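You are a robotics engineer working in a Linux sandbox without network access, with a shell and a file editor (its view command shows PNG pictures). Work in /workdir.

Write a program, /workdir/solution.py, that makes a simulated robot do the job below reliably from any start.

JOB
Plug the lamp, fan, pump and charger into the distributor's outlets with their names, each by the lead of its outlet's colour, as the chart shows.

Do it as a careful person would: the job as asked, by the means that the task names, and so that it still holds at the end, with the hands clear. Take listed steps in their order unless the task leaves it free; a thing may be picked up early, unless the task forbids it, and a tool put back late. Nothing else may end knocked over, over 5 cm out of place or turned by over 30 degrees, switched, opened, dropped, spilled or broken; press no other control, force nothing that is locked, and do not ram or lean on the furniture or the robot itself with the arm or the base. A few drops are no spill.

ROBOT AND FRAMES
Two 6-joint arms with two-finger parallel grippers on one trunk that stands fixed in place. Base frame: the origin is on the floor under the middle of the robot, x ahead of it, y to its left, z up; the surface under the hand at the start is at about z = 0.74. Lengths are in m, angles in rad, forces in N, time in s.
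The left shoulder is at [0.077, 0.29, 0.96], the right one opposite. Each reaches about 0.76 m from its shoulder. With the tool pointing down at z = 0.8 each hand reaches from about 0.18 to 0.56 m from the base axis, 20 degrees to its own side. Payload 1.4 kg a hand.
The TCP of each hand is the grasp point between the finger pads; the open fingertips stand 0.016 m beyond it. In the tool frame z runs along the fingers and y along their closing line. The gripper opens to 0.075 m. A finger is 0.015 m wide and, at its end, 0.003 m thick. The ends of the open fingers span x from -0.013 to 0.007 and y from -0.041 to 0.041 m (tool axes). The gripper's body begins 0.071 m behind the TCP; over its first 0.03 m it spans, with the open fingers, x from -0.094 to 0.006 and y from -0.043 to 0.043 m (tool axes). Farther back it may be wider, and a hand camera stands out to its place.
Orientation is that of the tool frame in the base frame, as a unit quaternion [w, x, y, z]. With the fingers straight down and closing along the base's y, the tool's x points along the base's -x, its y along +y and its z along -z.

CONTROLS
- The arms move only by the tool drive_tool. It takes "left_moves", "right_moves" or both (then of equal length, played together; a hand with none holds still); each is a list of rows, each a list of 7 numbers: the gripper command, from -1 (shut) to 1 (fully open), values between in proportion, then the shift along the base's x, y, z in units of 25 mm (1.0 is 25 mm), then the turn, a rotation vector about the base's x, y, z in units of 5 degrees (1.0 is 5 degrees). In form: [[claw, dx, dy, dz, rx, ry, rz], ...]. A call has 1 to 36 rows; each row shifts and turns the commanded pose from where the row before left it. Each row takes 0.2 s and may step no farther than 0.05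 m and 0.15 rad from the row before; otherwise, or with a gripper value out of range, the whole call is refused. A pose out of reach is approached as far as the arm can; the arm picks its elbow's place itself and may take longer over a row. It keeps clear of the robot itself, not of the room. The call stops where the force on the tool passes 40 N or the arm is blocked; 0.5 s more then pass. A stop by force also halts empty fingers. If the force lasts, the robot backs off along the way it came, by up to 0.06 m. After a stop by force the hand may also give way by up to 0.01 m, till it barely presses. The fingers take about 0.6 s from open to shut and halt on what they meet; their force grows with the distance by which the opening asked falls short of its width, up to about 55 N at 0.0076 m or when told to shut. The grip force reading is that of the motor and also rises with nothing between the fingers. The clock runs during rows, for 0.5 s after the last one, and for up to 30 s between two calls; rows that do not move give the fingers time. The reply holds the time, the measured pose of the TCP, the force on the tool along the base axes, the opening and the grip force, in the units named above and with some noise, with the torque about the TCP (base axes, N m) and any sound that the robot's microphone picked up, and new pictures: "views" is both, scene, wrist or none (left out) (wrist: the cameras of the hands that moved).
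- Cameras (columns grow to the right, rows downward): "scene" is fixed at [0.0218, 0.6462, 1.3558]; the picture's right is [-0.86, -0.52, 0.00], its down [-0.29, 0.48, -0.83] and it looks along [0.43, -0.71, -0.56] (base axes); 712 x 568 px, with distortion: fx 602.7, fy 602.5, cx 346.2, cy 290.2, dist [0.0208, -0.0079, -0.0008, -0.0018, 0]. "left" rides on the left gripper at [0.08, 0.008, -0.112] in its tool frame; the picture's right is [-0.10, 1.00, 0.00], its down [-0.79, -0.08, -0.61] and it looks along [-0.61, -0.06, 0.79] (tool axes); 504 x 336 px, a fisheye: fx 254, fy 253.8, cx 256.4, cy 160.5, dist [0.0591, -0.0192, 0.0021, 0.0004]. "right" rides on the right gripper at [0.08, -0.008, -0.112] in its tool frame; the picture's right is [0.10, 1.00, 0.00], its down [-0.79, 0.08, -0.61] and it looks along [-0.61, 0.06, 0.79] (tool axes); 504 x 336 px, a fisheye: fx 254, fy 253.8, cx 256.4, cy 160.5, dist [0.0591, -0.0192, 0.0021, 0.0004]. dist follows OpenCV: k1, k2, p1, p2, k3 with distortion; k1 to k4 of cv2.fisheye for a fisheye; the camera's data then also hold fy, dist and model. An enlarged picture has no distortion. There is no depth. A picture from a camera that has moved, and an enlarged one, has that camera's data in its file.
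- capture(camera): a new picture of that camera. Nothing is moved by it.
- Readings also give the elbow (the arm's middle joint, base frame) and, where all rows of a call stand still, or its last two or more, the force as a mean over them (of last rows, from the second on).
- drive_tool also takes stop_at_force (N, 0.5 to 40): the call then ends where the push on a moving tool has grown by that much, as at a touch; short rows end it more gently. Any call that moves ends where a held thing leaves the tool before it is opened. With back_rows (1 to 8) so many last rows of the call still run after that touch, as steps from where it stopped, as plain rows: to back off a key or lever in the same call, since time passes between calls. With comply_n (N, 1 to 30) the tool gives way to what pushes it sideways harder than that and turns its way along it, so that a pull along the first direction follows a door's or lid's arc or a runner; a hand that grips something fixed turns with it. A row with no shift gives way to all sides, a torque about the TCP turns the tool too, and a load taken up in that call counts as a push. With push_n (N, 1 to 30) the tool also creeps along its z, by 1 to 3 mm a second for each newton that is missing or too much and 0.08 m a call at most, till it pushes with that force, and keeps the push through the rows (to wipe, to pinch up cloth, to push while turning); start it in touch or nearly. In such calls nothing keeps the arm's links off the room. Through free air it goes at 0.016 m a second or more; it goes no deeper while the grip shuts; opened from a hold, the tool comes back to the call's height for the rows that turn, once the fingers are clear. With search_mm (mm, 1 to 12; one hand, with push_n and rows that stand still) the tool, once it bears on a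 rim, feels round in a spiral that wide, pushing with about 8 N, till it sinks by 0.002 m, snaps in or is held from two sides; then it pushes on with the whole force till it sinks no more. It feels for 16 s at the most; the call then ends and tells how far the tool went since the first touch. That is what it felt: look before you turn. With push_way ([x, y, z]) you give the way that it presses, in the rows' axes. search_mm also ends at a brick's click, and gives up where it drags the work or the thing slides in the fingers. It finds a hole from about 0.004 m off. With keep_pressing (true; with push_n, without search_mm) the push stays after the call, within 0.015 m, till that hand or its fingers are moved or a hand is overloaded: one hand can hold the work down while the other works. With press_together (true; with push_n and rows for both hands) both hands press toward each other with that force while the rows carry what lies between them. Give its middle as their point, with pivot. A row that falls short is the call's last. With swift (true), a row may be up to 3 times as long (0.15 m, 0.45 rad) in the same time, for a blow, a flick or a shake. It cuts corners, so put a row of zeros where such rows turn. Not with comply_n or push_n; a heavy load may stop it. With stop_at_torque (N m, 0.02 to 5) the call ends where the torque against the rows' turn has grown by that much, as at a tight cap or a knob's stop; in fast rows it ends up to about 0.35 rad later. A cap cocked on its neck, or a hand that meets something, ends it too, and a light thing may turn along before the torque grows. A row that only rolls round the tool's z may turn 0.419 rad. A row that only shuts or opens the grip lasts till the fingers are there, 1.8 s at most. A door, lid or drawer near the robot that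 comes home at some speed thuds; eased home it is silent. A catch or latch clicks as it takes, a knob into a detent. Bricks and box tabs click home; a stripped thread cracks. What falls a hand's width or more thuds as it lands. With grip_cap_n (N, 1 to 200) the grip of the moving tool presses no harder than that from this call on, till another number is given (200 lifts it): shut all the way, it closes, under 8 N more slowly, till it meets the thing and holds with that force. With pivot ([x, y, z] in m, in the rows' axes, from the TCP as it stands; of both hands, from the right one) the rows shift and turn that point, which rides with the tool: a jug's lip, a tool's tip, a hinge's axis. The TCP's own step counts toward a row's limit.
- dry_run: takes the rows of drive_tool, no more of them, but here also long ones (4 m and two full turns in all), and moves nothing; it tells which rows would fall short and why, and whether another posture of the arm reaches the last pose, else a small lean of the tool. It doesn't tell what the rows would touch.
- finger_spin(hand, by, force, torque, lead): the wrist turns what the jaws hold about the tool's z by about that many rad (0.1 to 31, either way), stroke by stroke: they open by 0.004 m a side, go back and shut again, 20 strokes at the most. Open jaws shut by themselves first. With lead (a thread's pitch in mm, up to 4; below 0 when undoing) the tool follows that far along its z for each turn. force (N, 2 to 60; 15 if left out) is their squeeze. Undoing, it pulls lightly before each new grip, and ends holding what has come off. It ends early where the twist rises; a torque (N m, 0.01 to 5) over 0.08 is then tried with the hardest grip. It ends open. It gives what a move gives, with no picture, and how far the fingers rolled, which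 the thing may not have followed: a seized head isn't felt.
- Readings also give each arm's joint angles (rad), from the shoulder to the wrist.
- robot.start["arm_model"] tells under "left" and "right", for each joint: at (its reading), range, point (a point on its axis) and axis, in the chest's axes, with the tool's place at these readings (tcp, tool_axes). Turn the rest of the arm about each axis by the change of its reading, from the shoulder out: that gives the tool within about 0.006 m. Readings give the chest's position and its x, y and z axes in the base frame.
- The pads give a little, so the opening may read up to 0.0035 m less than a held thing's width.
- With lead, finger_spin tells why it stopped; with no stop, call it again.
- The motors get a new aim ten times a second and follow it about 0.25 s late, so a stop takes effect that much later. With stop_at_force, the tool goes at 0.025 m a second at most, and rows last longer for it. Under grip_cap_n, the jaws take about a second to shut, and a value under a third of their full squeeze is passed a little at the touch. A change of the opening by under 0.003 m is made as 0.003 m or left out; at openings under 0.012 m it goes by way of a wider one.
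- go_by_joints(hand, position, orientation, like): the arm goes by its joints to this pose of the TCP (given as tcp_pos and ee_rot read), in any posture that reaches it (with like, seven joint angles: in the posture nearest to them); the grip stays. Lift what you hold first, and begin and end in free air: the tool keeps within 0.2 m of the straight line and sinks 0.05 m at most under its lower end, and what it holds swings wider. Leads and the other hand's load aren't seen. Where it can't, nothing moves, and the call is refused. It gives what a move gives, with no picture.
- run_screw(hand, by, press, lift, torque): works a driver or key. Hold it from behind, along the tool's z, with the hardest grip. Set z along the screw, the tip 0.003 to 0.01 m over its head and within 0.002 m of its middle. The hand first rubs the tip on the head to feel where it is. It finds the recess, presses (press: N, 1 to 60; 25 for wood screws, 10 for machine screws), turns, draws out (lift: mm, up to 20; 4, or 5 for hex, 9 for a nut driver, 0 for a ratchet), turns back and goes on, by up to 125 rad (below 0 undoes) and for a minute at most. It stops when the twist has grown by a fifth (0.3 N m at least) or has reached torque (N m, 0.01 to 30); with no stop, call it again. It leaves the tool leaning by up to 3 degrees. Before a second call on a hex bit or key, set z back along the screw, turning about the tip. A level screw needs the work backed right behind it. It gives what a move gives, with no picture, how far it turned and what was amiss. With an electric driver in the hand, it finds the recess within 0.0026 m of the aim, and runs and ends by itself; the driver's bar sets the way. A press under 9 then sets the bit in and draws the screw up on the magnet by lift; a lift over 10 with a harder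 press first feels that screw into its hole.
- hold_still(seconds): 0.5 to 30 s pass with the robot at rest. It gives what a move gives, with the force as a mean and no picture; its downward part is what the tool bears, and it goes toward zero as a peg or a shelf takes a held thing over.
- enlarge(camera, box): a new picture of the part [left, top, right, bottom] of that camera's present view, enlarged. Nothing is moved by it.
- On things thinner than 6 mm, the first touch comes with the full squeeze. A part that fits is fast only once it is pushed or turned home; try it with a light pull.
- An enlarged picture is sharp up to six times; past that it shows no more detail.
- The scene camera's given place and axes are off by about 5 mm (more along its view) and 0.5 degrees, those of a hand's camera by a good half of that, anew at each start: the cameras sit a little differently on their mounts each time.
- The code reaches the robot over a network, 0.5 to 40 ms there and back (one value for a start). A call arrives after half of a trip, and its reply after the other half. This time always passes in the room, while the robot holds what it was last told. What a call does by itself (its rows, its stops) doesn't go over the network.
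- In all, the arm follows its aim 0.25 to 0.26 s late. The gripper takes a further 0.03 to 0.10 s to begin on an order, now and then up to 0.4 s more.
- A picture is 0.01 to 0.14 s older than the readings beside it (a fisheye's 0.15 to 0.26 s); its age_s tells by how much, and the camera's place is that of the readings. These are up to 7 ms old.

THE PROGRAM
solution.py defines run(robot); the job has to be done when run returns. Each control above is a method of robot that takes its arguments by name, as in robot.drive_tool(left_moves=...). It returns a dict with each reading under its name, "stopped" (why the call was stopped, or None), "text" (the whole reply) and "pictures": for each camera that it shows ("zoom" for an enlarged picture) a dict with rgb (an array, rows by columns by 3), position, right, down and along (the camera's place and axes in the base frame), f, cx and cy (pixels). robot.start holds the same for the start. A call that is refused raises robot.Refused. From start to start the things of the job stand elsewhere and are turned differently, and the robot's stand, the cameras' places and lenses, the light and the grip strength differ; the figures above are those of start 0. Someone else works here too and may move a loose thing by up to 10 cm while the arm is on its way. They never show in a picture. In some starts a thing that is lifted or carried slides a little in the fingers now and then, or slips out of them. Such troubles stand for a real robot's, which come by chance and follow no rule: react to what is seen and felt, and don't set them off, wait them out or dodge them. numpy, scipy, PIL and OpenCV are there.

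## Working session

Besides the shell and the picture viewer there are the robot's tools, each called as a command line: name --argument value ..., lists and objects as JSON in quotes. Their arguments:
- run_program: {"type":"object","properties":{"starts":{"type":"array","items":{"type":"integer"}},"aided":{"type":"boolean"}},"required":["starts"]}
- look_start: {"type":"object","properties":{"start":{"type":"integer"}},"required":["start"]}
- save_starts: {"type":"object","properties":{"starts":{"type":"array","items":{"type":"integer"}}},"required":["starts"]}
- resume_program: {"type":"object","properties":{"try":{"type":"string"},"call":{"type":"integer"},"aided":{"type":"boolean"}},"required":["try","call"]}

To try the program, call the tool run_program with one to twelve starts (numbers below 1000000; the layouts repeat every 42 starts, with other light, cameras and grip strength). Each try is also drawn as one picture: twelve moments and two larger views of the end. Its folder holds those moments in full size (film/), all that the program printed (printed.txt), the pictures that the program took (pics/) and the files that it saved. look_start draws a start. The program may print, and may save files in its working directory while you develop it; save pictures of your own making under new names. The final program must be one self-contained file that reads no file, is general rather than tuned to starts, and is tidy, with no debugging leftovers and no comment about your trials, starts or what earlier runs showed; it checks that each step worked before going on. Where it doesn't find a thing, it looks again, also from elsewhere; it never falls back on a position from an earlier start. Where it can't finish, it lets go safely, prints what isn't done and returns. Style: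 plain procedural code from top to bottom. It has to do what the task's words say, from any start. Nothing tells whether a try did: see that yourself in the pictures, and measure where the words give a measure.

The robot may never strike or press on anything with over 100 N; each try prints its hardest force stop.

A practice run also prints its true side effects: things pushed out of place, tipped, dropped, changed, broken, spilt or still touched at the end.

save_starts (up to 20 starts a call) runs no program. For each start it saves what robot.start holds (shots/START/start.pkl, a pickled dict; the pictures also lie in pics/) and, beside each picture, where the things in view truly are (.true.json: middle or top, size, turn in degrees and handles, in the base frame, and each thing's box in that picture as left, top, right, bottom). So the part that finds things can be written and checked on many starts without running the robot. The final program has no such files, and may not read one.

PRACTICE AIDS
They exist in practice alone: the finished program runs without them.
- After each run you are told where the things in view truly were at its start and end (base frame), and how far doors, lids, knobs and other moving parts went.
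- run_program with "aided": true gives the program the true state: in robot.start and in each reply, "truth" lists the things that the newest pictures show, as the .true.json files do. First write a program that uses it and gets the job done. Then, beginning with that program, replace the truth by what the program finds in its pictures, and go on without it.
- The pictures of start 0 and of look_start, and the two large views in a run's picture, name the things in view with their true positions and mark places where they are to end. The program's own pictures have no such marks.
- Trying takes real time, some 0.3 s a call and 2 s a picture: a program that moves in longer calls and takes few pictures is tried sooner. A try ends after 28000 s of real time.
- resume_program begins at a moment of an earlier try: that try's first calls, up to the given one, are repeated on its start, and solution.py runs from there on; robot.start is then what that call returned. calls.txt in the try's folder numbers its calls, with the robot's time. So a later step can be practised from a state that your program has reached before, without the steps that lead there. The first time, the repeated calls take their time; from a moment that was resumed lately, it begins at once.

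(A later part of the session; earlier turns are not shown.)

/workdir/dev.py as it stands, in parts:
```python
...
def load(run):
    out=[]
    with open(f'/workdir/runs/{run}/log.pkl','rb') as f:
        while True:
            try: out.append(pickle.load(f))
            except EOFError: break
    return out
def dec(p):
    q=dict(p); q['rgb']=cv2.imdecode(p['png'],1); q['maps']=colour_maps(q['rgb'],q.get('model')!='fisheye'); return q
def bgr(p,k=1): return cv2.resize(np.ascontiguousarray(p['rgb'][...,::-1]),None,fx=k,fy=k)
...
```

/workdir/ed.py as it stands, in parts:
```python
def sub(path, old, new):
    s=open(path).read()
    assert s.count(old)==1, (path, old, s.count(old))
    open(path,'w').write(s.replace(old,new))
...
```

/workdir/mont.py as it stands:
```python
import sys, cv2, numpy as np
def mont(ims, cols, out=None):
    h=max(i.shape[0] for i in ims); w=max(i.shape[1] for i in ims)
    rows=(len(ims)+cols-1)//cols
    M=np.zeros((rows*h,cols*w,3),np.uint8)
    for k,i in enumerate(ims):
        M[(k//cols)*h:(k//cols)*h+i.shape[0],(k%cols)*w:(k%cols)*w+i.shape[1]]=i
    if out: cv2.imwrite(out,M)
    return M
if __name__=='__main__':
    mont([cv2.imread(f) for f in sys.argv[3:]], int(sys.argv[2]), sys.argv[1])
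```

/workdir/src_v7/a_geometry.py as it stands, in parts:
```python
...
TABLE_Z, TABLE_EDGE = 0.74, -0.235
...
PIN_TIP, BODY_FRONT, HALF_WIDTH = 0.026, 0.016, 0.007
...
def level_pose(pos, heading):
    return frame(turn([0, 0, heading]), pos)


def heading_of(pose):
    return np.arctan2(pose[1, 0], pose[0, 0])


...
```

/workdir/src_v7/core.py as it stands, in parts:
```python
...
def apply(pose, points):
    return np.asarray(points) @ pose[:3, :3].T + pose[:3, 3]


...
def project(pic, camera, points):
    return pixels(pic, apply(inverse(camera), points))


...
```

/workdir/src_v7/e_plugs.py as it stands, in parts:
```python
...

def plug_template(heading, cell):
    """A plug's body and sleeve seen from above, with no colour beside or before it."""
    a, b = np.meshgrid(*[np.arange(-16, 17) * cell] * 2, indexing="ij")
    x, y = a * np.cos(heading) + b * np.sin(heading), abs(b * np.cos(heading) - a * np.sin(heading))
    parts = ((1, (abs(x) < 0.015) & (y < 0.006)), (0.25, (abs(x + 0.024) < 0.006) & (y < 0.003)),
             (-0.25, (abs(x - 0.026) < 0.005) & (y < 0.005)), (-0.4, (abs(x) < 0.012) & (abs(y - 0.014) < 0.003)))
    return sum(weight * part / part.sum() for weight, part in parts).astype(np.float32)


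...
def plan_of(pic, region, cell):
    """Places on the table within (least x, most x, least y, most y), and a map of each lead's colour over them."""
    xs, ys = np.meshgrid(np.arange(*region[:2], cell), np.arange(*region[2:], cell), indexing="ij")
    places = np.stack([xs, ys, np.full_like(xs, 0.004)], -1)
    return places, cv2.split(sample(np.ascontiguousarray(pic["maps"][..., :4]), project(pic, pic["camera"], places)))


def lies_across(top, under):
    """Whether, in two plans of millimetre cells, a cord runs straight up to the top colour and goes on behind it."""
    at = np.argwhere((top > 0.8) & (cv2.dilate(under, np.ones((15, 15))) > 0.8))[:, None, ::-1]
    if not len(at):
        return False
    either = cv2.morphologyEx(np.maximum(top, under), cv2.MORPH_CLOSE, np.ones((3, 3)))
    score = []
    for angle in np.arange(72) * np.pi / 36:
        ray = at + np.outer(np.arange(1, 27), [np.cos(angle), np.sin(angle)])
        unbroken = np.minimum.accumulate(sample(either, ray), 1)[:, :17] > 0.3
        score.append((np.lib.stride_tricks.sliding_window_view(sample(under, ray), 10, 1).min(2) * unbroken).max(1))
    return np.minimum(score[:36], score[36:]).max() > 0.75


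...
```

View /workdir/v/a.png

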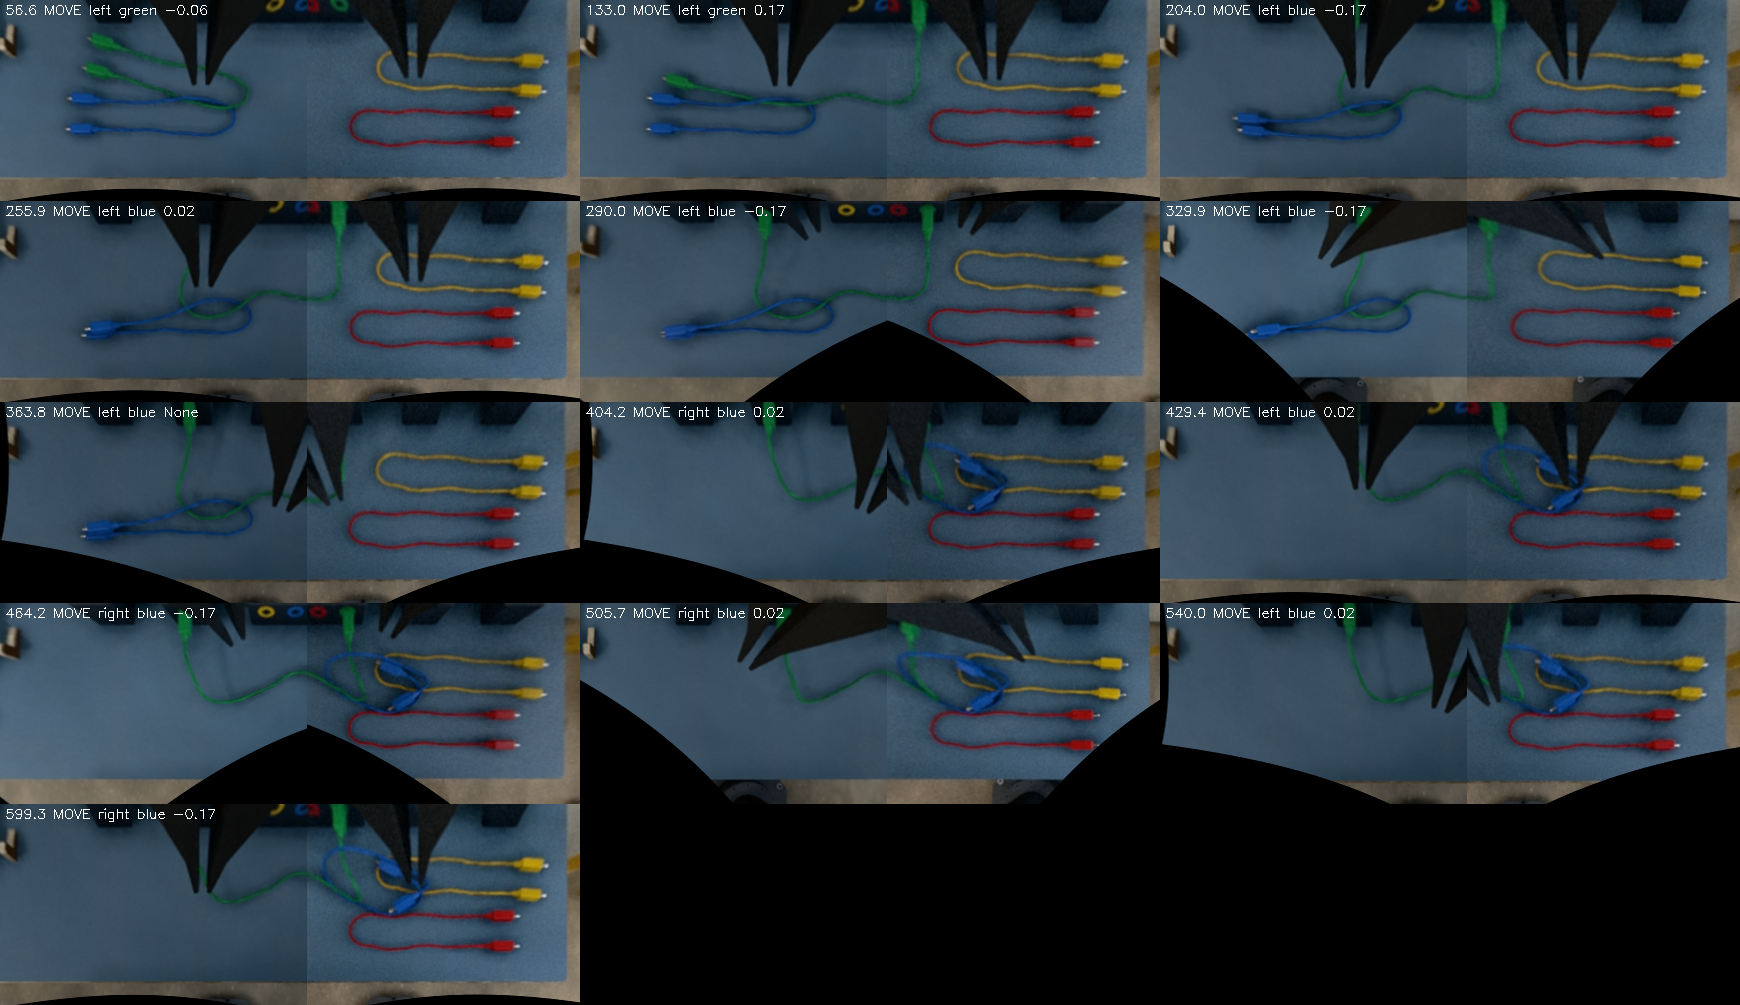

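```bash
cd /workdir && cat t9.py t27.py dev.py | head -120; ls runs/028_start70/ runs/028_start70/film
```

```text
import dev,sys
from dev import *
L=load(sys.argv[1]); ts=[float(a) for a in sys.argv[2:]]; ims=[]
for t in ts:
    e=min(L,key=lambda e:abs(e['time']-t))
    for p in e['pics']:
        im=bgr(dec(p)); im=cv2.resize(im,None,fx=336/im.shape[0],fy=336/im.shape[0]); cv2.putText(im,str(e['time']),(5,20),0,0.6,(255,255,255),2); ims.append(im)
    if len(e['pics'])==2: ims[-2:]=[np.concatenate(ims[-2:],1)]
mont(ims,2,'v/a.png')
# survey pictures before each move of a run
import dev,sys,re
from dev import *
for k,run in enumerate(sys.argv[1:]):
    L=load(run); ims=[]
    for line in open(f'runs/{run}/log.txt'):
        if ' MOVE ' in line:
            t=float(line.split()[0]); es=[e for e in L if e['time']<=t+0.05 and len(e['pics'])==1 and e['pics'][0].get('model')=='fisheye'][-2:]
            cell=0.0015
            xs,ys=np.meshgrid(np.arange(0.03,-0.27,-cell),np.arange(0.46,-0.41,-cell),indexing='ij')
            P=np.stack([xs,ys,np.full_like(xs,0.008)],-1); out=np.zeros(xs.shape+(3,),np.uint8)
            es=sorted(es,key=lambda e:e['pics'][0]['camera'][1,3])
            for e,m in zip(es,(ys<0.0,ys>=0.0)):
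                p=e['pics'][0]; im=sample(bgr(dec(p)),project(p,p['camera'],P)); out[m]=im[m]
            cv2.putText(out,' '.join(line.split()[:4])+' '+line.split('->')[1].split()[0],(5,14),0,0.45,(255,255,255),1); ims.append(out)
    mont(ims[:15],3,f'v/{"abcdef"[k]}.png')
import sys,pickle,glob,numpy as np,cv2,time
for f in sorted(glob.glob('/workdir/src/[a-h]_*.py')): exec(open(f).read(),globals())
from mont import mont
def log(job,what,level=1):
    if isinstance(what,str) and level<=LEVEL: print(what)
LEVEL=1
def load(run):
    out=[]
    with open(f'/workdir/runs/{run}/log.pkl','rb') as f:
        while True:
            try: out.append(pickle.load(f))
            except EOFError: break
    return out
def dec(p):
    q=dict(p); q['rgb']=cv2.imdecode(p['png'],1); q['maps']=colour_maps(q['rgb'],q.get('model')!='fisheye'); return q
def bgr(p,k=1): return cv2.resize(np.ascontiguousarray(p['rgb'][...,::-1]),None,fx=k,fy=k)
def drawplug(p,P,im,k=1,col=(255,0,255)):
    pts=plug_outline(p,P)[0]
    for a in project(p,p['camera'],apply(P,np.r_[pts,[[0.027,0,0]]])): cv2.circle(im,(int((a[0]+.5)*k),int((a[1]+.5)*k)),1,col,-1)
    return im
def truth_plugs(e):
    out=[]
    for t in e['truth'] or []:
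        if 'plug' in t['name']:
            out.append((t['name'].split()[0],e['bench']@level_pose(t['centre'],np.radians(t['yaw']+90)),t.get('tilt')))
    return out
def brief(p):
    return f"({p[0,3]*1e3:.1f},{p[1,3]*1e3:.1f},{p[2,3]*1e3:.1f} h{np.degrees(heading_of(p)):.1f} p{np.degrees(np.arcsin(p[2,0])):.1f})"
def true_plug(job,plug): return ''
def fake_job(start,e):
    st=pickle.load(open(f'/workdir/shots/{start%42}/start.pkl','rb'))
    job=dict(reply=e['reply'],bench=e['bench'],sockets=[dict({'roll':0},**k) for k in e['sockets']],misses=[],close_ups=[],setbacks=0,tight=[],crossings=set(),edges=bench_edges([0,1,2,3]))
    job.update({h:arm_from_start(st,h) for h in HANDS}); return job
runs/028_start70/:
calls.txt
film
film.png
log.pkl
log.txt
pics
printed.txt
solution.py

runs/028_start70/film:
00_0s.png
01_25s.png
02_57s.png
03_84s.png
04_107s.png
05_151s.png
06_189s.png
07_256s.png
08_330s.png
09_413s.png
10_512s.png
11_630s.png
```

```bash
cd /workdir && rm -f v/*.png && python3 t9.py 028_start70 213.4 260.1 296.6 415.6 443.4 475.5 517.9 552.5 && python3 -c "
import cv2; im=cv2.imread('v/a.png'); print(im.shape)"; grep -E "^ *(260.1|415.6|443.4|475.5|552.5) " runs/028_start70/log.txt | cut -c1-160
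```

```text
(1344, 1680, 3)
 260.1    locate left n=[13, 12] err=[ 0.8 -1.9  3.1] [-6.5  6.   1.7] new=[0. 0. 0.] [0. 0. 0.] m2=0
 260.1    locate left n=[13, 13] err=[ 0.8 -1.9  3.1] [-6.5  6.   1.7] new=[0. 0. 0.] [0. 0. 0.] m2=0
 260.1       blue score 1.24 at (-166.4,290.7,35.7 h95.0 p-10.7) fit 0.28 fill 1.00
 260.1       blue score 1.10 at (-163.6,300.7,7.6 h-94.7 p3.2) fit 0.11 fill 1.00
 260.1       blue score 1.01 at (-165.8,282.7,13.6 h-69.7 p-27.9) fit 0.03 fill 0.82
 260.1       blue score 0.90 at (-168.0,331.2,6.8 h75.6 p0.1) fit 0.10 fill 0.74
 260.1       blue score 0.69 at (-163.8,307.3,11.5 h98.1 p6.6) fit 0.32 fill 1.00
 260.1    close-up None TRUE [0.315, 0.322, 0.747] yaw 5.0 tilt 90
 415.6    locate right n=[90, 90] err=[ 1.1  0.3 -0.1] [-2.7 -0.7  1.7] new=[-0.5  0.   0. ] [ 0.5 -0.   0.6] m2=1
 415.6    locate right n=[90, 89] err=[ 1.1  0.3 -0.1] [-2.7 -0.7  1.7] new=[-0.5  0.   0. ] [ 0.5 -0.   0.6] m2=1
 415.6       blue score 1.17 at (-70.9,-132.7,25.0 h69.9 p-56.8) fit 0.13 fill 1.00
 415.6       blue score 1.14 at (-68.2,-133.0,10.7 h-109.5 p-2.9) fit 0.19 fill 0.95
 415.6       blue score 1.01 at (-55.9,-106.6,8.0 h45.1 p-4.6) fit 0.14 fill 0.85
 415.6       blue score 0.88 at (-71.3,-143.0,7.7 h-110.6 p3.9) fit 0.26 fill 0.58
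 415.6       blue score 0.66 at (-62.5,-152.8,12.6 h-84.5 p-26.8) fit 0.10 fill 0.15
 415.6    close-up None TRUE [0.418, -0.115, 0.749] yaw -26.0 tilt 90
 443.4    locate left n=[36, 35] err=[0.8 0.2 3.8] [-1.3  1.5 -1.6] new=[ 0.3 -0.   0.4] [ 0.3  1.3 -0.7] m2=1
 443.4    locate left n=[36, 31] err=[0.8 0.2 3.8] [-1.3  1.5 -1.6] new=[ 0.3 -0.   0.4] [ 0.3  1.3 -0.7] m2=1
 443.4       blue score 1.07 at (-61.3,-117.8,37.2 h-105.7 p-18.9) fit 0.26 fill 0.85
 443.4       blue score 1.07 at (-114.3,-157.8,8.5 h119.3 p2.0) fit 0.20 fill 1.00
 443.4       blue score 0.92 at (-94.2,-166.4,11.8 h-66.7 p-24.5) fit 0.15 fill 0.33
 443.4       blue score 0.79 at (-65.6,-131.4,31.0 h-110.5 p-30.4) fit 0.17 fill 0.39
 443.4       blue score 0.64 at (-88.8,-176.4,7.1 h-25.4 p-2.9) fit 0.06 fill 0.37
 443.4    close-up None TRUE [0.418, -0.115, 0.749] yaw -26.0 tilt 90
 475.5    locate right n=[40, 39] err=[ 1.5 -1.2 -0.9] [0.5 5.3 0.3] new=[ 0.4 -0.3 -0.3] [1.6 0.  0.8] m2=1
 475.5    locate right n=[40, 36] err=[ 1.5 -1.2 -0.9] [0.5 5.3 0.3] new=[ 0.4 -0.3 -0.3] [1.6 0.  0.8] m2=1
 475.5       blue score 1.18 at (-122.4,-123.2,39.2 h117.5 p23.1) fit 0.25 fill 1.00
 475.5       blue score 1.12 at (-119.2,-140.3,13.9 h112.9 p8.6) fit 0.16 fill 1.00
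 475.5       blue score 0.98 at (-125.1,-126.5,16.9 h120.3 p-31.5) fit 0.08 fill 0.66
 475.5       blue score 0.97 at (-104.0,-164.6,8.0 h-58.6 p-0.0) fit 0.11 fill 0.85
 475.5       blue score 0.84 at (-94.5,-171.3,6.6 h-26.0 p-0.4) fit 0.06 fill 0.55
 475.5    close-up None TRUE [0.368, -0.133, 0.75] yaw 32.0 tilt 89
 552.5    locate left n=[69, 70] err=[-0.7 -1.5  3.2] [ 3.5  4.3 -1.7] new=[0.1 0.1 0.1] [ 0.9  1.3 -1.7] m2=1
 552.5    locate left n=[69, 71] err=[-0.7 -1.5  3.2] [ 3.5  4.1 -1.6] new=[0.1 0.1 0.1] [ 0.8  1.1 -1.7] m2=1
 552.5       blue score 1.20 at (-75.2,-131.3,23.2 h65.4 p4.6) fit 0.24 fill 1.00
 552.5       blue score 1.12 at (-68.8,-131.4,7.2 h-137.7 p-1.7) fit 0.14 fill 0.97
 552.5       blue score 1.02 at (-56.9,-117.6,7.6 h59.4 p-6.8) fit 0.18 fill 1.00
 552.5       blue score 0.92 at (-69.0,-141.2,6.2 h-115.3 p-1.5) fit 0.34 fill 0.67
 552.5       blue score 0.69 at (-64.7,-123.0,6.7 h69.0 p10.9) fit 0.13 fill 1.00
 552.5    close-up None TRUE [0.418, -0.115, 0.749] yaw -27.0 tilt 90
```

View /workdir/v/a.png

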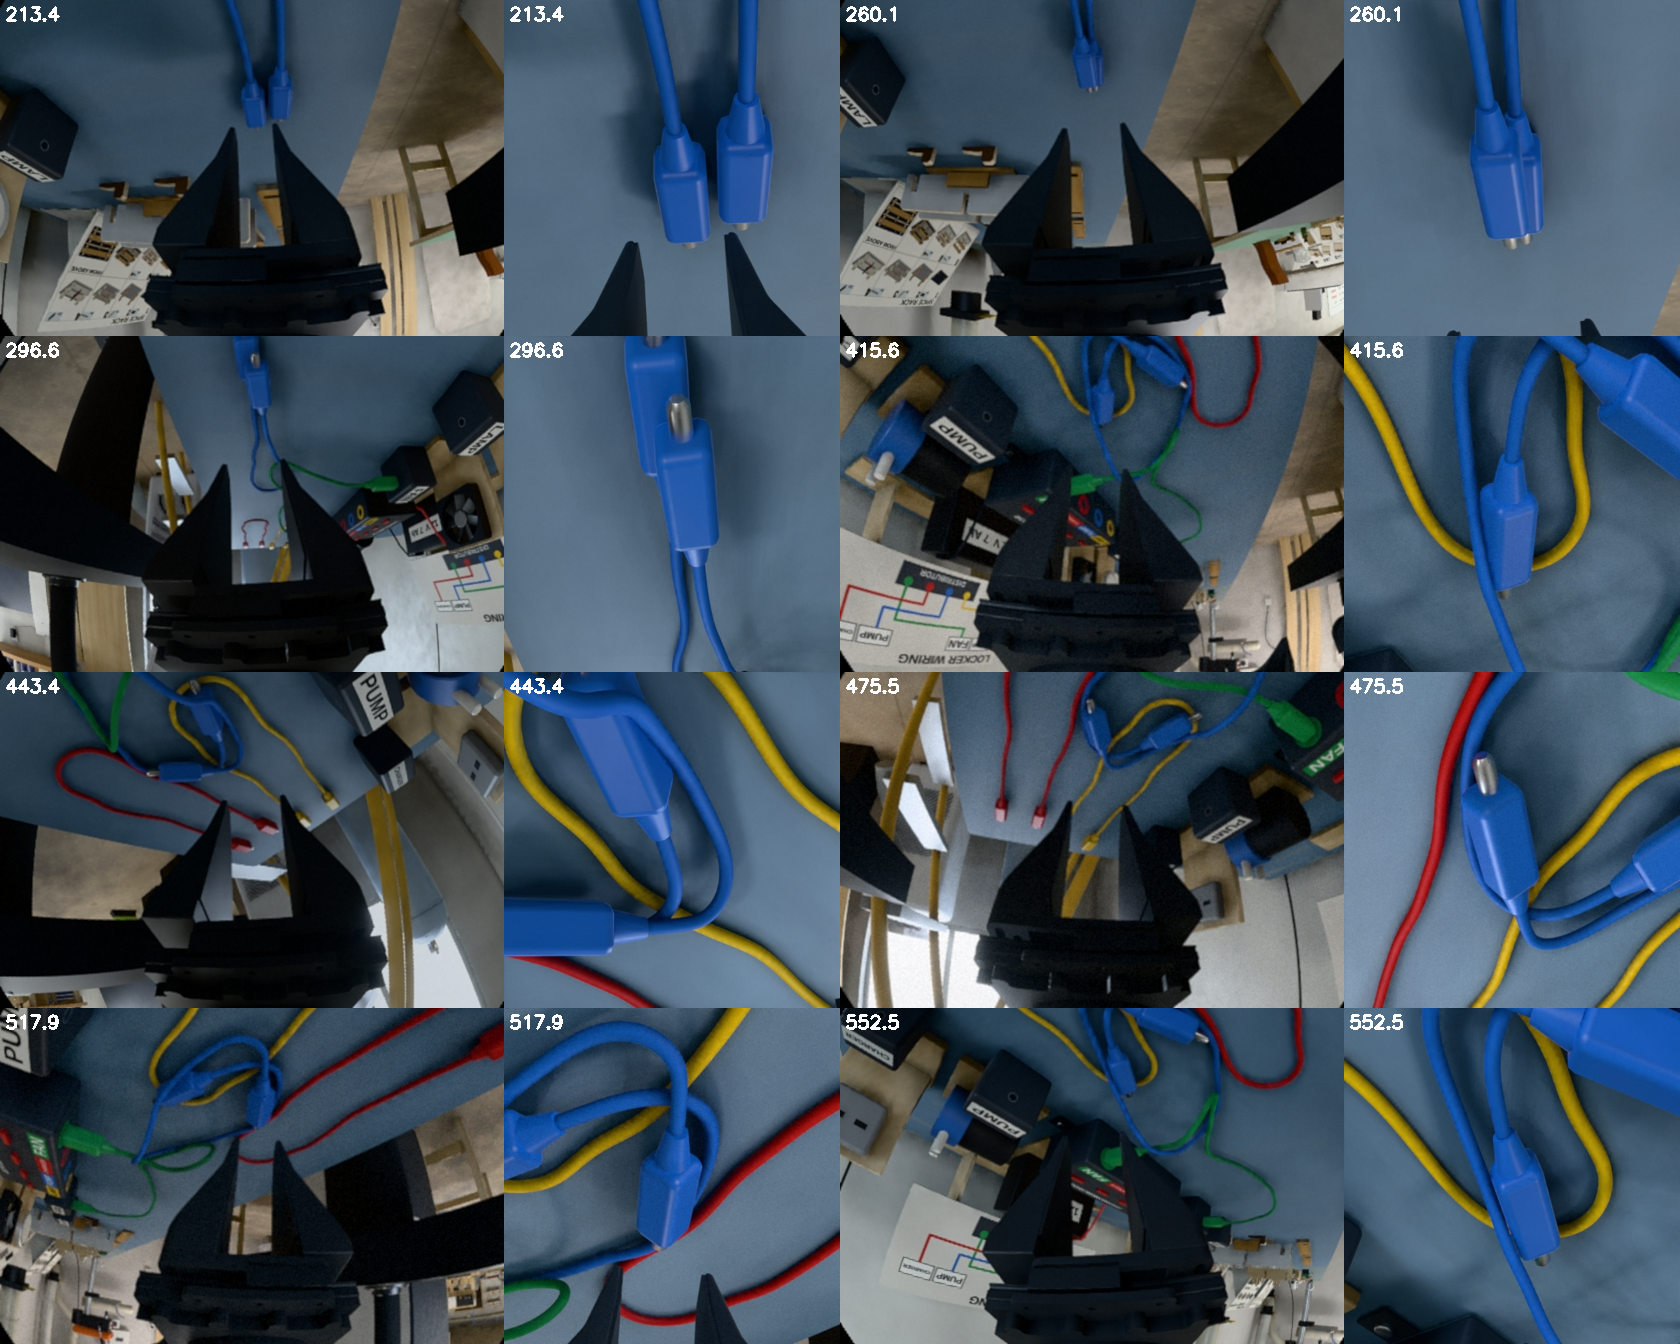

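```bash
cd /workdir && cat src/c_locate.py; cat ed.py q.sh m.sh s.sh
```

```text
# ---------------------------------------------------------------- locating a hand's camera on the bench

def bench_edges(colours):
    """Points on the outlines of labels and rings: place, way inward, way along and kind."""
    rows = []

    def label(y, size, kind):
        middle, width, depth = np.array([size[0], y, TOP_Z]), size[1], size[2]
        for side in (-1, 1):
            for t in np.linspace(-0.4, 0.4, 7):
                rows.append([*(middle + [side * depth / 2, t * width, 0]), -side, 0, 0, 0, 1, 0, kind])
            for t in (-0.25, 0, 0.25):
                rows.append([*(middle + [t * depth, side * width / 2, 0]), 0, -side, 0, 1, 0, 0, kind])

    def ring(y, radius, kind, count):
        for angle in np.arange(count) * 2 * np.pi / count:
            c, s = np.cos(angle), np.sin(angle)
            rows.append([0, y + radius * c, SOCKET_Z + radius * s, 0, -c, -s, 0, -s, c, kind])

    for kind, y in zip(colours, OUTLET_YS):
        label(y, OUTLET_LABEL, kind)
        ring(y, 0.0111, kind, 20)
        ring(y, 0.00355, METAL, 12)
    for y in DEVICE_YS:
        label(y, DEVICE_LABEL, WHITE)
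        ring(y, 0.00355, METAL, 16)
    rows = np.array(rows)
    return {"at": rows[:, :3], "inward": rows[:, 3:6], "along": rows[:, 6:9], "kind": rows[:, 9].astype(int)}


def peak_offsets(strength, offsets, reach):
    """For each row the best peak near the middle: its sub-pixel offset, its index and whether it is a true peak."""
    index = np.argmax((strength * np.exp(-0.5 * (offsets / reach) ** 2))[:, 1:-1], 1) + 1
    rows = np.arange(len(index))
    a, b, c = strength[rows, index - 1], strength[rows, index], strength[rows, index + 1]
    fine = np.clip(0.5 * (a - c) / np.minimum(a - 2 * b + c, -1e-6), -1, 1)
    return offsets[index] + fine * (offsets[1] - offsets[0]), index, (b >= a) & (b >= c)


def find_edges(pic, camera, edges, reach):
    """Looks across each model edge for the true one; gives points, normals and which were found."""
    channels = np.array([[.5, .5, 0], [0, 0, 1], [1, 0, 0], [0, 1, 0], [.33, .34, .33], [.33, .34, .33]])
    kind = edges["kind"]
    uv = project(pic, camera, edges["at"])
    along = project(pic, camera, edges["at"] + 1e-3 * edges["along"]) - uv
    along /= np.linalg.norm(along, axis=1, keepdims=True) + 1e-12
    normal = np.stack([along[:, 1], -along[:, 0]], 1)
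    per_mm = (normal * (project(pic, camera, edges["at"] + 1e-3 * edges["inward"]) - uv)).sum(1)
    normal *= np.sign(per_mm)[:, None]
    offsets = np.arange(-reach - 2, reach + 2.01, 0.5)
    across = uv[:, None] + offsets[None, :, None] * normal[:, None]
    image = pic["rgb"].astype(np.float32)
    value = sum((sample(image, across + k * along[:, None]) * channels[kind][:, None]).sum(2) for k in (-1, 0, 1)) / 3
    step = value[:, 6:-2] - value[:, 2:-6]
    ridge = value[:, 4:-4] - np.maximum(value[:, 8:], value[:, :-8])
    strength = np.where((kind == METAL)[:, None], ridge, step)
    offset, index, found = peak_offsets(strength, offsets[4:-4], reach)
    rows = np.arange(len(kind))
    point = uv + offset[:, None] * normal
    hue = sample(pic["maps"][..., :4], (point + 1.5 * normal)[:, None])[:, 0]
    inside = sample(image, (point + 1.5 * normal)[:, None])[:, 0]
    fits = np.where(kind < WHITE, hue[rows, np.minimum(kind, 3)] > 0.2, inside.min(1) > 0.75 * inside.max(1))
    fits &= (strength[rows, index] > 18) & (value[rows, index] < 0.62 * value[rows, index + 8]) & (abs(per_mm) > 0.25)
    found &= np.where(kind == METAL, (strength[rows, index] > 6) & (abs(per_mm) > 1.3), fits)
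    found &= ((uv > 4) & (uv < np.array(image.shape[1::-1]) - 5)).all(1)
    return point, normal, found


def robust_fit(misses, guess, mean, cov, scale):
    """Gauss-Newton with outliers played down; gives the fit, the data's information and the misses."""
    prior = np.linalg.inv(cov)
    for _ in range(4):
        miss = misses(guess)
        jacobian = np.stack([(misses(guess + 1e-5 * e) - miss) / 1e-5 for e in np.eye(len(guess))], 1)
        weight = 1 / (1 + (miss / scale) ** 2) ** 2
        information = jacobian.T @ (jacobian * weight[:, None])
        guess = guess - np.linalg.solve(information + prior, jacobian.T @ (weight * miss) + prior @ (guess - mean))
    return guess, information, miss


def rough_error(pic, camera, about, edges, mean, cov):
    """A random search for the pose error that lays the model's colours on the picture's."""
    used = (edges["kind"] < METAL) & (np.arange(len(edges["kind"])) % 3 == 0)
    kind, at, inward = edges["kind"][used], edges["at"][used], edges["inward"][used]
    spread, random = np.linalg.cholesky(cov), np.random.default_rng(0)
    trials = random.normal(size=(12000, 6))
    for round_, blur in enumerate((2, 1.5, 1, 1, 0.7, 0.5)):
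        maps = cv2.GaussianBlur(pic["maps"], (0, 0), blur)
        maps[[0, -1]], maps[:, [0, -1]] = 0, 0
        errors = mean + trials @ spread.T
        rots = Rotation.from_rotvec(errors[:, :3]).as_matrix()
        contrast = 0
        for points, sign in ((at + 0.002 * inward, 1), (at - 0.005 * inward, -1)):
            moved = (points[None] - about - errors[:, None, 3:]) @ rots + about
            uv = np.clip(np.rint(project(pic, camera, moved)), 0, np.array(maps.shape[1::-1]) - 1).astype(int)
            contrast = contrast + sign * maps[uv[..., 1], uv[..., 0], kind[None]]
        score = np.maximum(contrast, 0).sum(1) - 0.5 * (trials ** 2).sum(1)
        best = trials[np.argsort(-score)[:30]]
        trials = np.r_[best, best[random.integers(30, size=2500)] + random.normal(size=(2500, 6)) * 0.25 * 0.7 ** round_]
    return mean + spread @ best[0]


def fit_error(job, pics, about, error, mean, cov):
    """Lays the model's edges on the pictures, from one guess. Gives the error, its information and how many matched."""
    edges, cameras = job["edges"], [job["bench"] @ camera_pose(pic) for pic in pics]
    for reach in (5, 4, 3, 2):
        found = [find_edges(pic, nudged(camera, error, about), edges, reach * np.sqrt(pic["f"] / 254))
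                 for pic, camera in zip(pics, cameras)]

        def misses(change):
            return np.concatenate([
                ((project(pic, nudged(camera, change, about), edges["at"][ok]) - point[ok]) * normal[ok]).sum(1)
                for pic, camera, (point, normal, ok) in zip(pics, cameras, found)])

        error, information, miss = robust_fit(misses, error, mean, cov, max(0.7, reach - 2))
    return error, information, int((abs(miss) < 1).sum())


def locate(job, hand, pics, mean, cov, guess=None):
    """Fixes the hand's true pose from pictures at its present posture, starting from the expected error or a guess.

    Each picture gets its camera's pose on the bench. Gives the error and a sighting (None if too little matched).
    """
    about = true_pose(job, hand, REST)[:3, 3]
    wide = cov + np.diag([0.012] * 3 + [0.005] * 3) ** 2
    if guess is None:
        guess = rough_error(pics[0], job["bench"] @ camera_pose(pics[0]), about, job["edges"], mean, wide)
    fits = [fit_error(job, pics, about, start, mean, cov) for start in (mean, guess)]
    error, information, matched = max(fits, key=lambda fit: fit[2] - (fit[0] - mean) @ np.linalg.solve(wide, fit[0] - mean))
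    sighting = None
    if matched >= 30:
        loose = information + np.linalg.inv(25 * cov)
        alone = mean + np.linalg.solve(loose, (information + np.linalg.inv(cov)) @ (error - mean))
        sighting = {"joints": read_joints(job, hand), "reading": read_pose(job, hand), "matched": matched,
                    "pose": true_pose(job, hand, alone), "cov": np.linalg.inv(loose)}
    else:
        error = mean
    for pic in pics:
        pic["camera"] = nudged(job["bench"] @ camera_pose(pic), error, about)
    log(job, f"   locate {hand} n={[f[2] for f in fits]} err={np.round(np.degrees(error[:3]), 1)} {np.round(error[3:] * 1e3, 1)} new={np.round(np.degrees((error - mean)[:3]), 1)} {np.round((error - mean)[3:] * 1e3, 1)} m2={(error - mean) @ np.linalg.solve(cov, error - mean):.0f}")
    return error, sighting


def picture(job, hand):
    """The hand camera's newest picture, with its colour maps."""
    if hand not in (job["reply"].get("pictures") or {}):
        job["reply"] = {**job["reply"], **job["robot"].capture(camera=hand)}
    pic = job["reply"]["pictures"][hand]
    return dict(pic, maps=colour_maps(pic["rgb"]))


def enlarge(job, hand, pic, points):
    """An enlarged picture that takes in these points, as the located picture shows them."""
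    uv = project(pic, pic["camera"], points)
    size = np.array(pic["rgb"].shape[1::-1])
    half = np.clip(np.ptp(uv, axis=0).max() / 2 + 5, 20, size.min() / 2 - 1)
    middle = np.clip((uv.min(0) + uv.max(0)) / 2, half, size - 1 - half)
    box = [int(round(v)) for v in (*(middle - half), *(middle + half))]
    zoom = job["robot"].enlarge(camera=hand, box=box)["pictures"]["zoom"]
    return dict(zoom, maps=colour_maps(zoom["rgb"], close=True),
                camera=pic["camera"] @ inverse(camera_pose(pic)) @ camera_pose(zoom))


def look(job, hand, points=None):
    """Takes a located picture, enlarged round the points if there are any. Gives it and the hand's error."""
    arm, joints = job[hand], read_joints(job, hand)
    mean, cov = expected_error(job, hand, joints)
    pics = [picture(job, hand)]
    error, sighting = locate(job, hand, pics, mean, cov)
    if points is not None:
        pics.append(enlarge(job, hand, pics[0], points))
        error, sighting = locate(job, hand, pics, mean, cov, error)
    if sighting:
        arm["sightings"] = [s for s in arm["sightings"] if np.abs(s["joints"] - joints).max() > 0.05][-30:] + [sighting]
        learn_errors(job, hand)
    log(job, pics)
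    return pics[-1], error


def sub(path, old, new):
    s=open(path).read()
    assert s.count(old)==1, (path, old, s.count(old))
    open(path,'w').write(s.replace(old,new))
A,B,C,D,E,F,G,H=['src/'+n for n in 'a_geometry.py b_arms.py c_locate.py d_station.py e_plugs.py f_plan.py g_handle.py h_main.py'.split()]
def cut(path, a, b, new):
    s=open(path).read(); i=s.index(a); j=s.index(b,i) if b else len(s)
    open(path,'w').write(s[:i]+new+s[j:])
#!/bin/bash
# one line a run
cd /workdir
./m.sh $(ls runs | grep "^$1") | grep -v "labels\|TIGHT \[\]\|DRAW OUT -\|press 28.*True\|row 10 .*blocked\|HOIST \[.*0.52\|RESYNC" | awk '/^==/{printf "\n%s:",$2; next} / -> /{printf " %s%s>%s",substr($2,1,1),substr($3,1,1)($3~/UNPLUG/?"U":""),gensub(/.*-> ([^ ]*).*/,"\\1",1); next} {s=substr($0,2,44); gsub(/CROSS /,"X",s); sub(/ depth.*/,"",s); printf " [%s]",s}' | cut -c1-${2:-700}; echo; cat runs/$1*/printed.txt
#!/bin/bash
# moves and troubles only
for r in "$@"; do echo "== $r"; grep -E "MOVE|HOIST|CROSS|DRAW|UNFOLD|spot|STOP|SETTLE|RESYNC|CATCH|HIGH|REACH|TIGHT|CANNOT|REPRESS|press 5->0|shut 0\.0(0|$|1[4-9]|2)|close-up None|snap False.*XX|press (28|31)|labels|ERROR" /workdir/runs/$r/log.txt | sed -E 's/ TRUE.*//; s/ off \[[^]]*\]//; s/0\.45, 0\.0, -0\.008\]/]/; s/\[0\.0, \]//; s/([0-9]+)\.[0-9]+( h| p|,[-0-9])/\1\2/g; s/ +/ /g; s/ style//; s/ roll (0|None) / /; s/ p[-0-9.]*\)/)/; s/MOVE //; s/ \[\[.*//; s/: stopped in row/ row/; s/; the commanded.*//; s/ cost / c/' | cut -c1-140; done
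#!/bin/bash
# compact log
grep -v "score\|locate\|near -\|press [259]->\|press 2->0\|grip swept 0.0\|down miss\|shut 0.01[23]\|press 24.0.*True\|press 10->" /workdir/runs/$1/log.txt | sed -E 's/ TRUE.*//; s/ off \[[^]]*\]//; s/,1.00\)/)/g; s/0\.45, 0\.0, -0\.008\]/]/; s/\[0\.0, \]//; s/([0-9]+)\.[0-9]([,) ])/\1\2/g; s/ +/ /g; s/ style//; s/ roll (0|None) / /; s/ fill 1.00//; s/ p-?0\)/)/; s/ change.*//' | cut -c1-${2:-160}
```

```bash
cd /workdir && rm -rf src_v8 && cp -r src src_v8 && python3 - <<'EOF'
from ed import *
sub(E, '''def lies_across(top, under):''', '''def find_cords(pic, colour, near=None):
    """Straight stretches of a cord that lie clear of all else, on the whole table or near one; each stands for a plug."""
    region = (TABLE_EDGE, -0.03, -0.38, 0.42) if near is None else np.repeat(near[:2, 3], 2) + [-0.04, 0.04, -0.04, 0.04]
    places, plans = plan_of(pic, region, 0.002)
    found = []
    for heading in np.arange(-6, 6) * np.pi / 12 if near is None else heading_of(near) + np.arange(-2, 3) * 0.2:
        x, y = plan_axes(heading, 0.002)
        line, beside = (abs(x) < 0.014) & (y < 0.0015), (abs(x) < 0.014) & (abs(y - 0.012) < 0.006)
        score = (cv2.filter2D(plans[colour], -1, line / line.sum())
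                 - 4 * cv2.filter2D(np.max(plans, 0), -1, beside / beside.sum()))[10:-10, 10:-10]
        x, y, _ = places[10:-10, 10:-10][np.unravel_index(score.argmax(), score.shape)]
        found.append({"colour": colour, "pose": level_pose([x, y, HALF_WIDTH], heading), "fit": score.max(), "cord": True})
    return [cord for cord in found if cord["fit"] > 0.35]


def lies_across(top, under):''')
sub(E, '''def plug_template(heading, cell):
    """A plug's body and sleeve seen from above, with no colour beside or before it."""
    a, b = np.meshgrid(*[np.arange(-16, 17) * cell] * 2, indexing="ij")
    x, y = a * np.cos(heading) + b * np.sin(heading), abs(b * np.cos(heading) - a * np.sin(heading))
''', '''def plan_axes(heading, cell):
    """How far each cell of a small plan lies along this heading from the plan's middle, and how far to either side."""
    a, b = np.meshgrid(*[np.arange(-16, 17) * cell] * 2, indexing="ij")
    return a * np.cos(heading) + b * np.sin(heading), abs(b * np.cos(heading) - a * np.sin(heading))


def plug_template(heading, cell):
    """A plug's body and sleeve seen from above, with no colour beside or before it."""
    x, y = plan_axes(heading, cell)
''')
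EOF
cat > t35.py <<'EOF'
import dev,sys
from dev import *
L=load(sys.argv[1]); colour=int(sys.argv[2]); ims=[]
for t in map(float,sys.argv[3:]):
    for e in [e for e in L if e['time']<=t+0.05 and len(e['pics'])==1 and e['pics'][0].get('model')=='fisheye'][-2:]:
        p=dec(e['pics'][0]); im=bgr(p,2)
        for c in find_cords(p,colour):
            a,b=project(p,p['camera'],apply(c['pose'],[[-0.014,0,-0.003],[0.014,0,-0.003]]))*2
            cv2.line(im,tuple(map(int,a)),tuple(map(int,b)),(255,0,255),1); cv2.putText(im,'%.2f'%c['fit'],tuple(map(int,b)),0,0.4,(255,255,255),1)
        ims.append(im[:400])
mont(ims,2,'v/a.png')
EOF
rm -f v/*.png; python3 t35.py 028_start70 1 240.6 429.4 540
```

```text
(no output)
```

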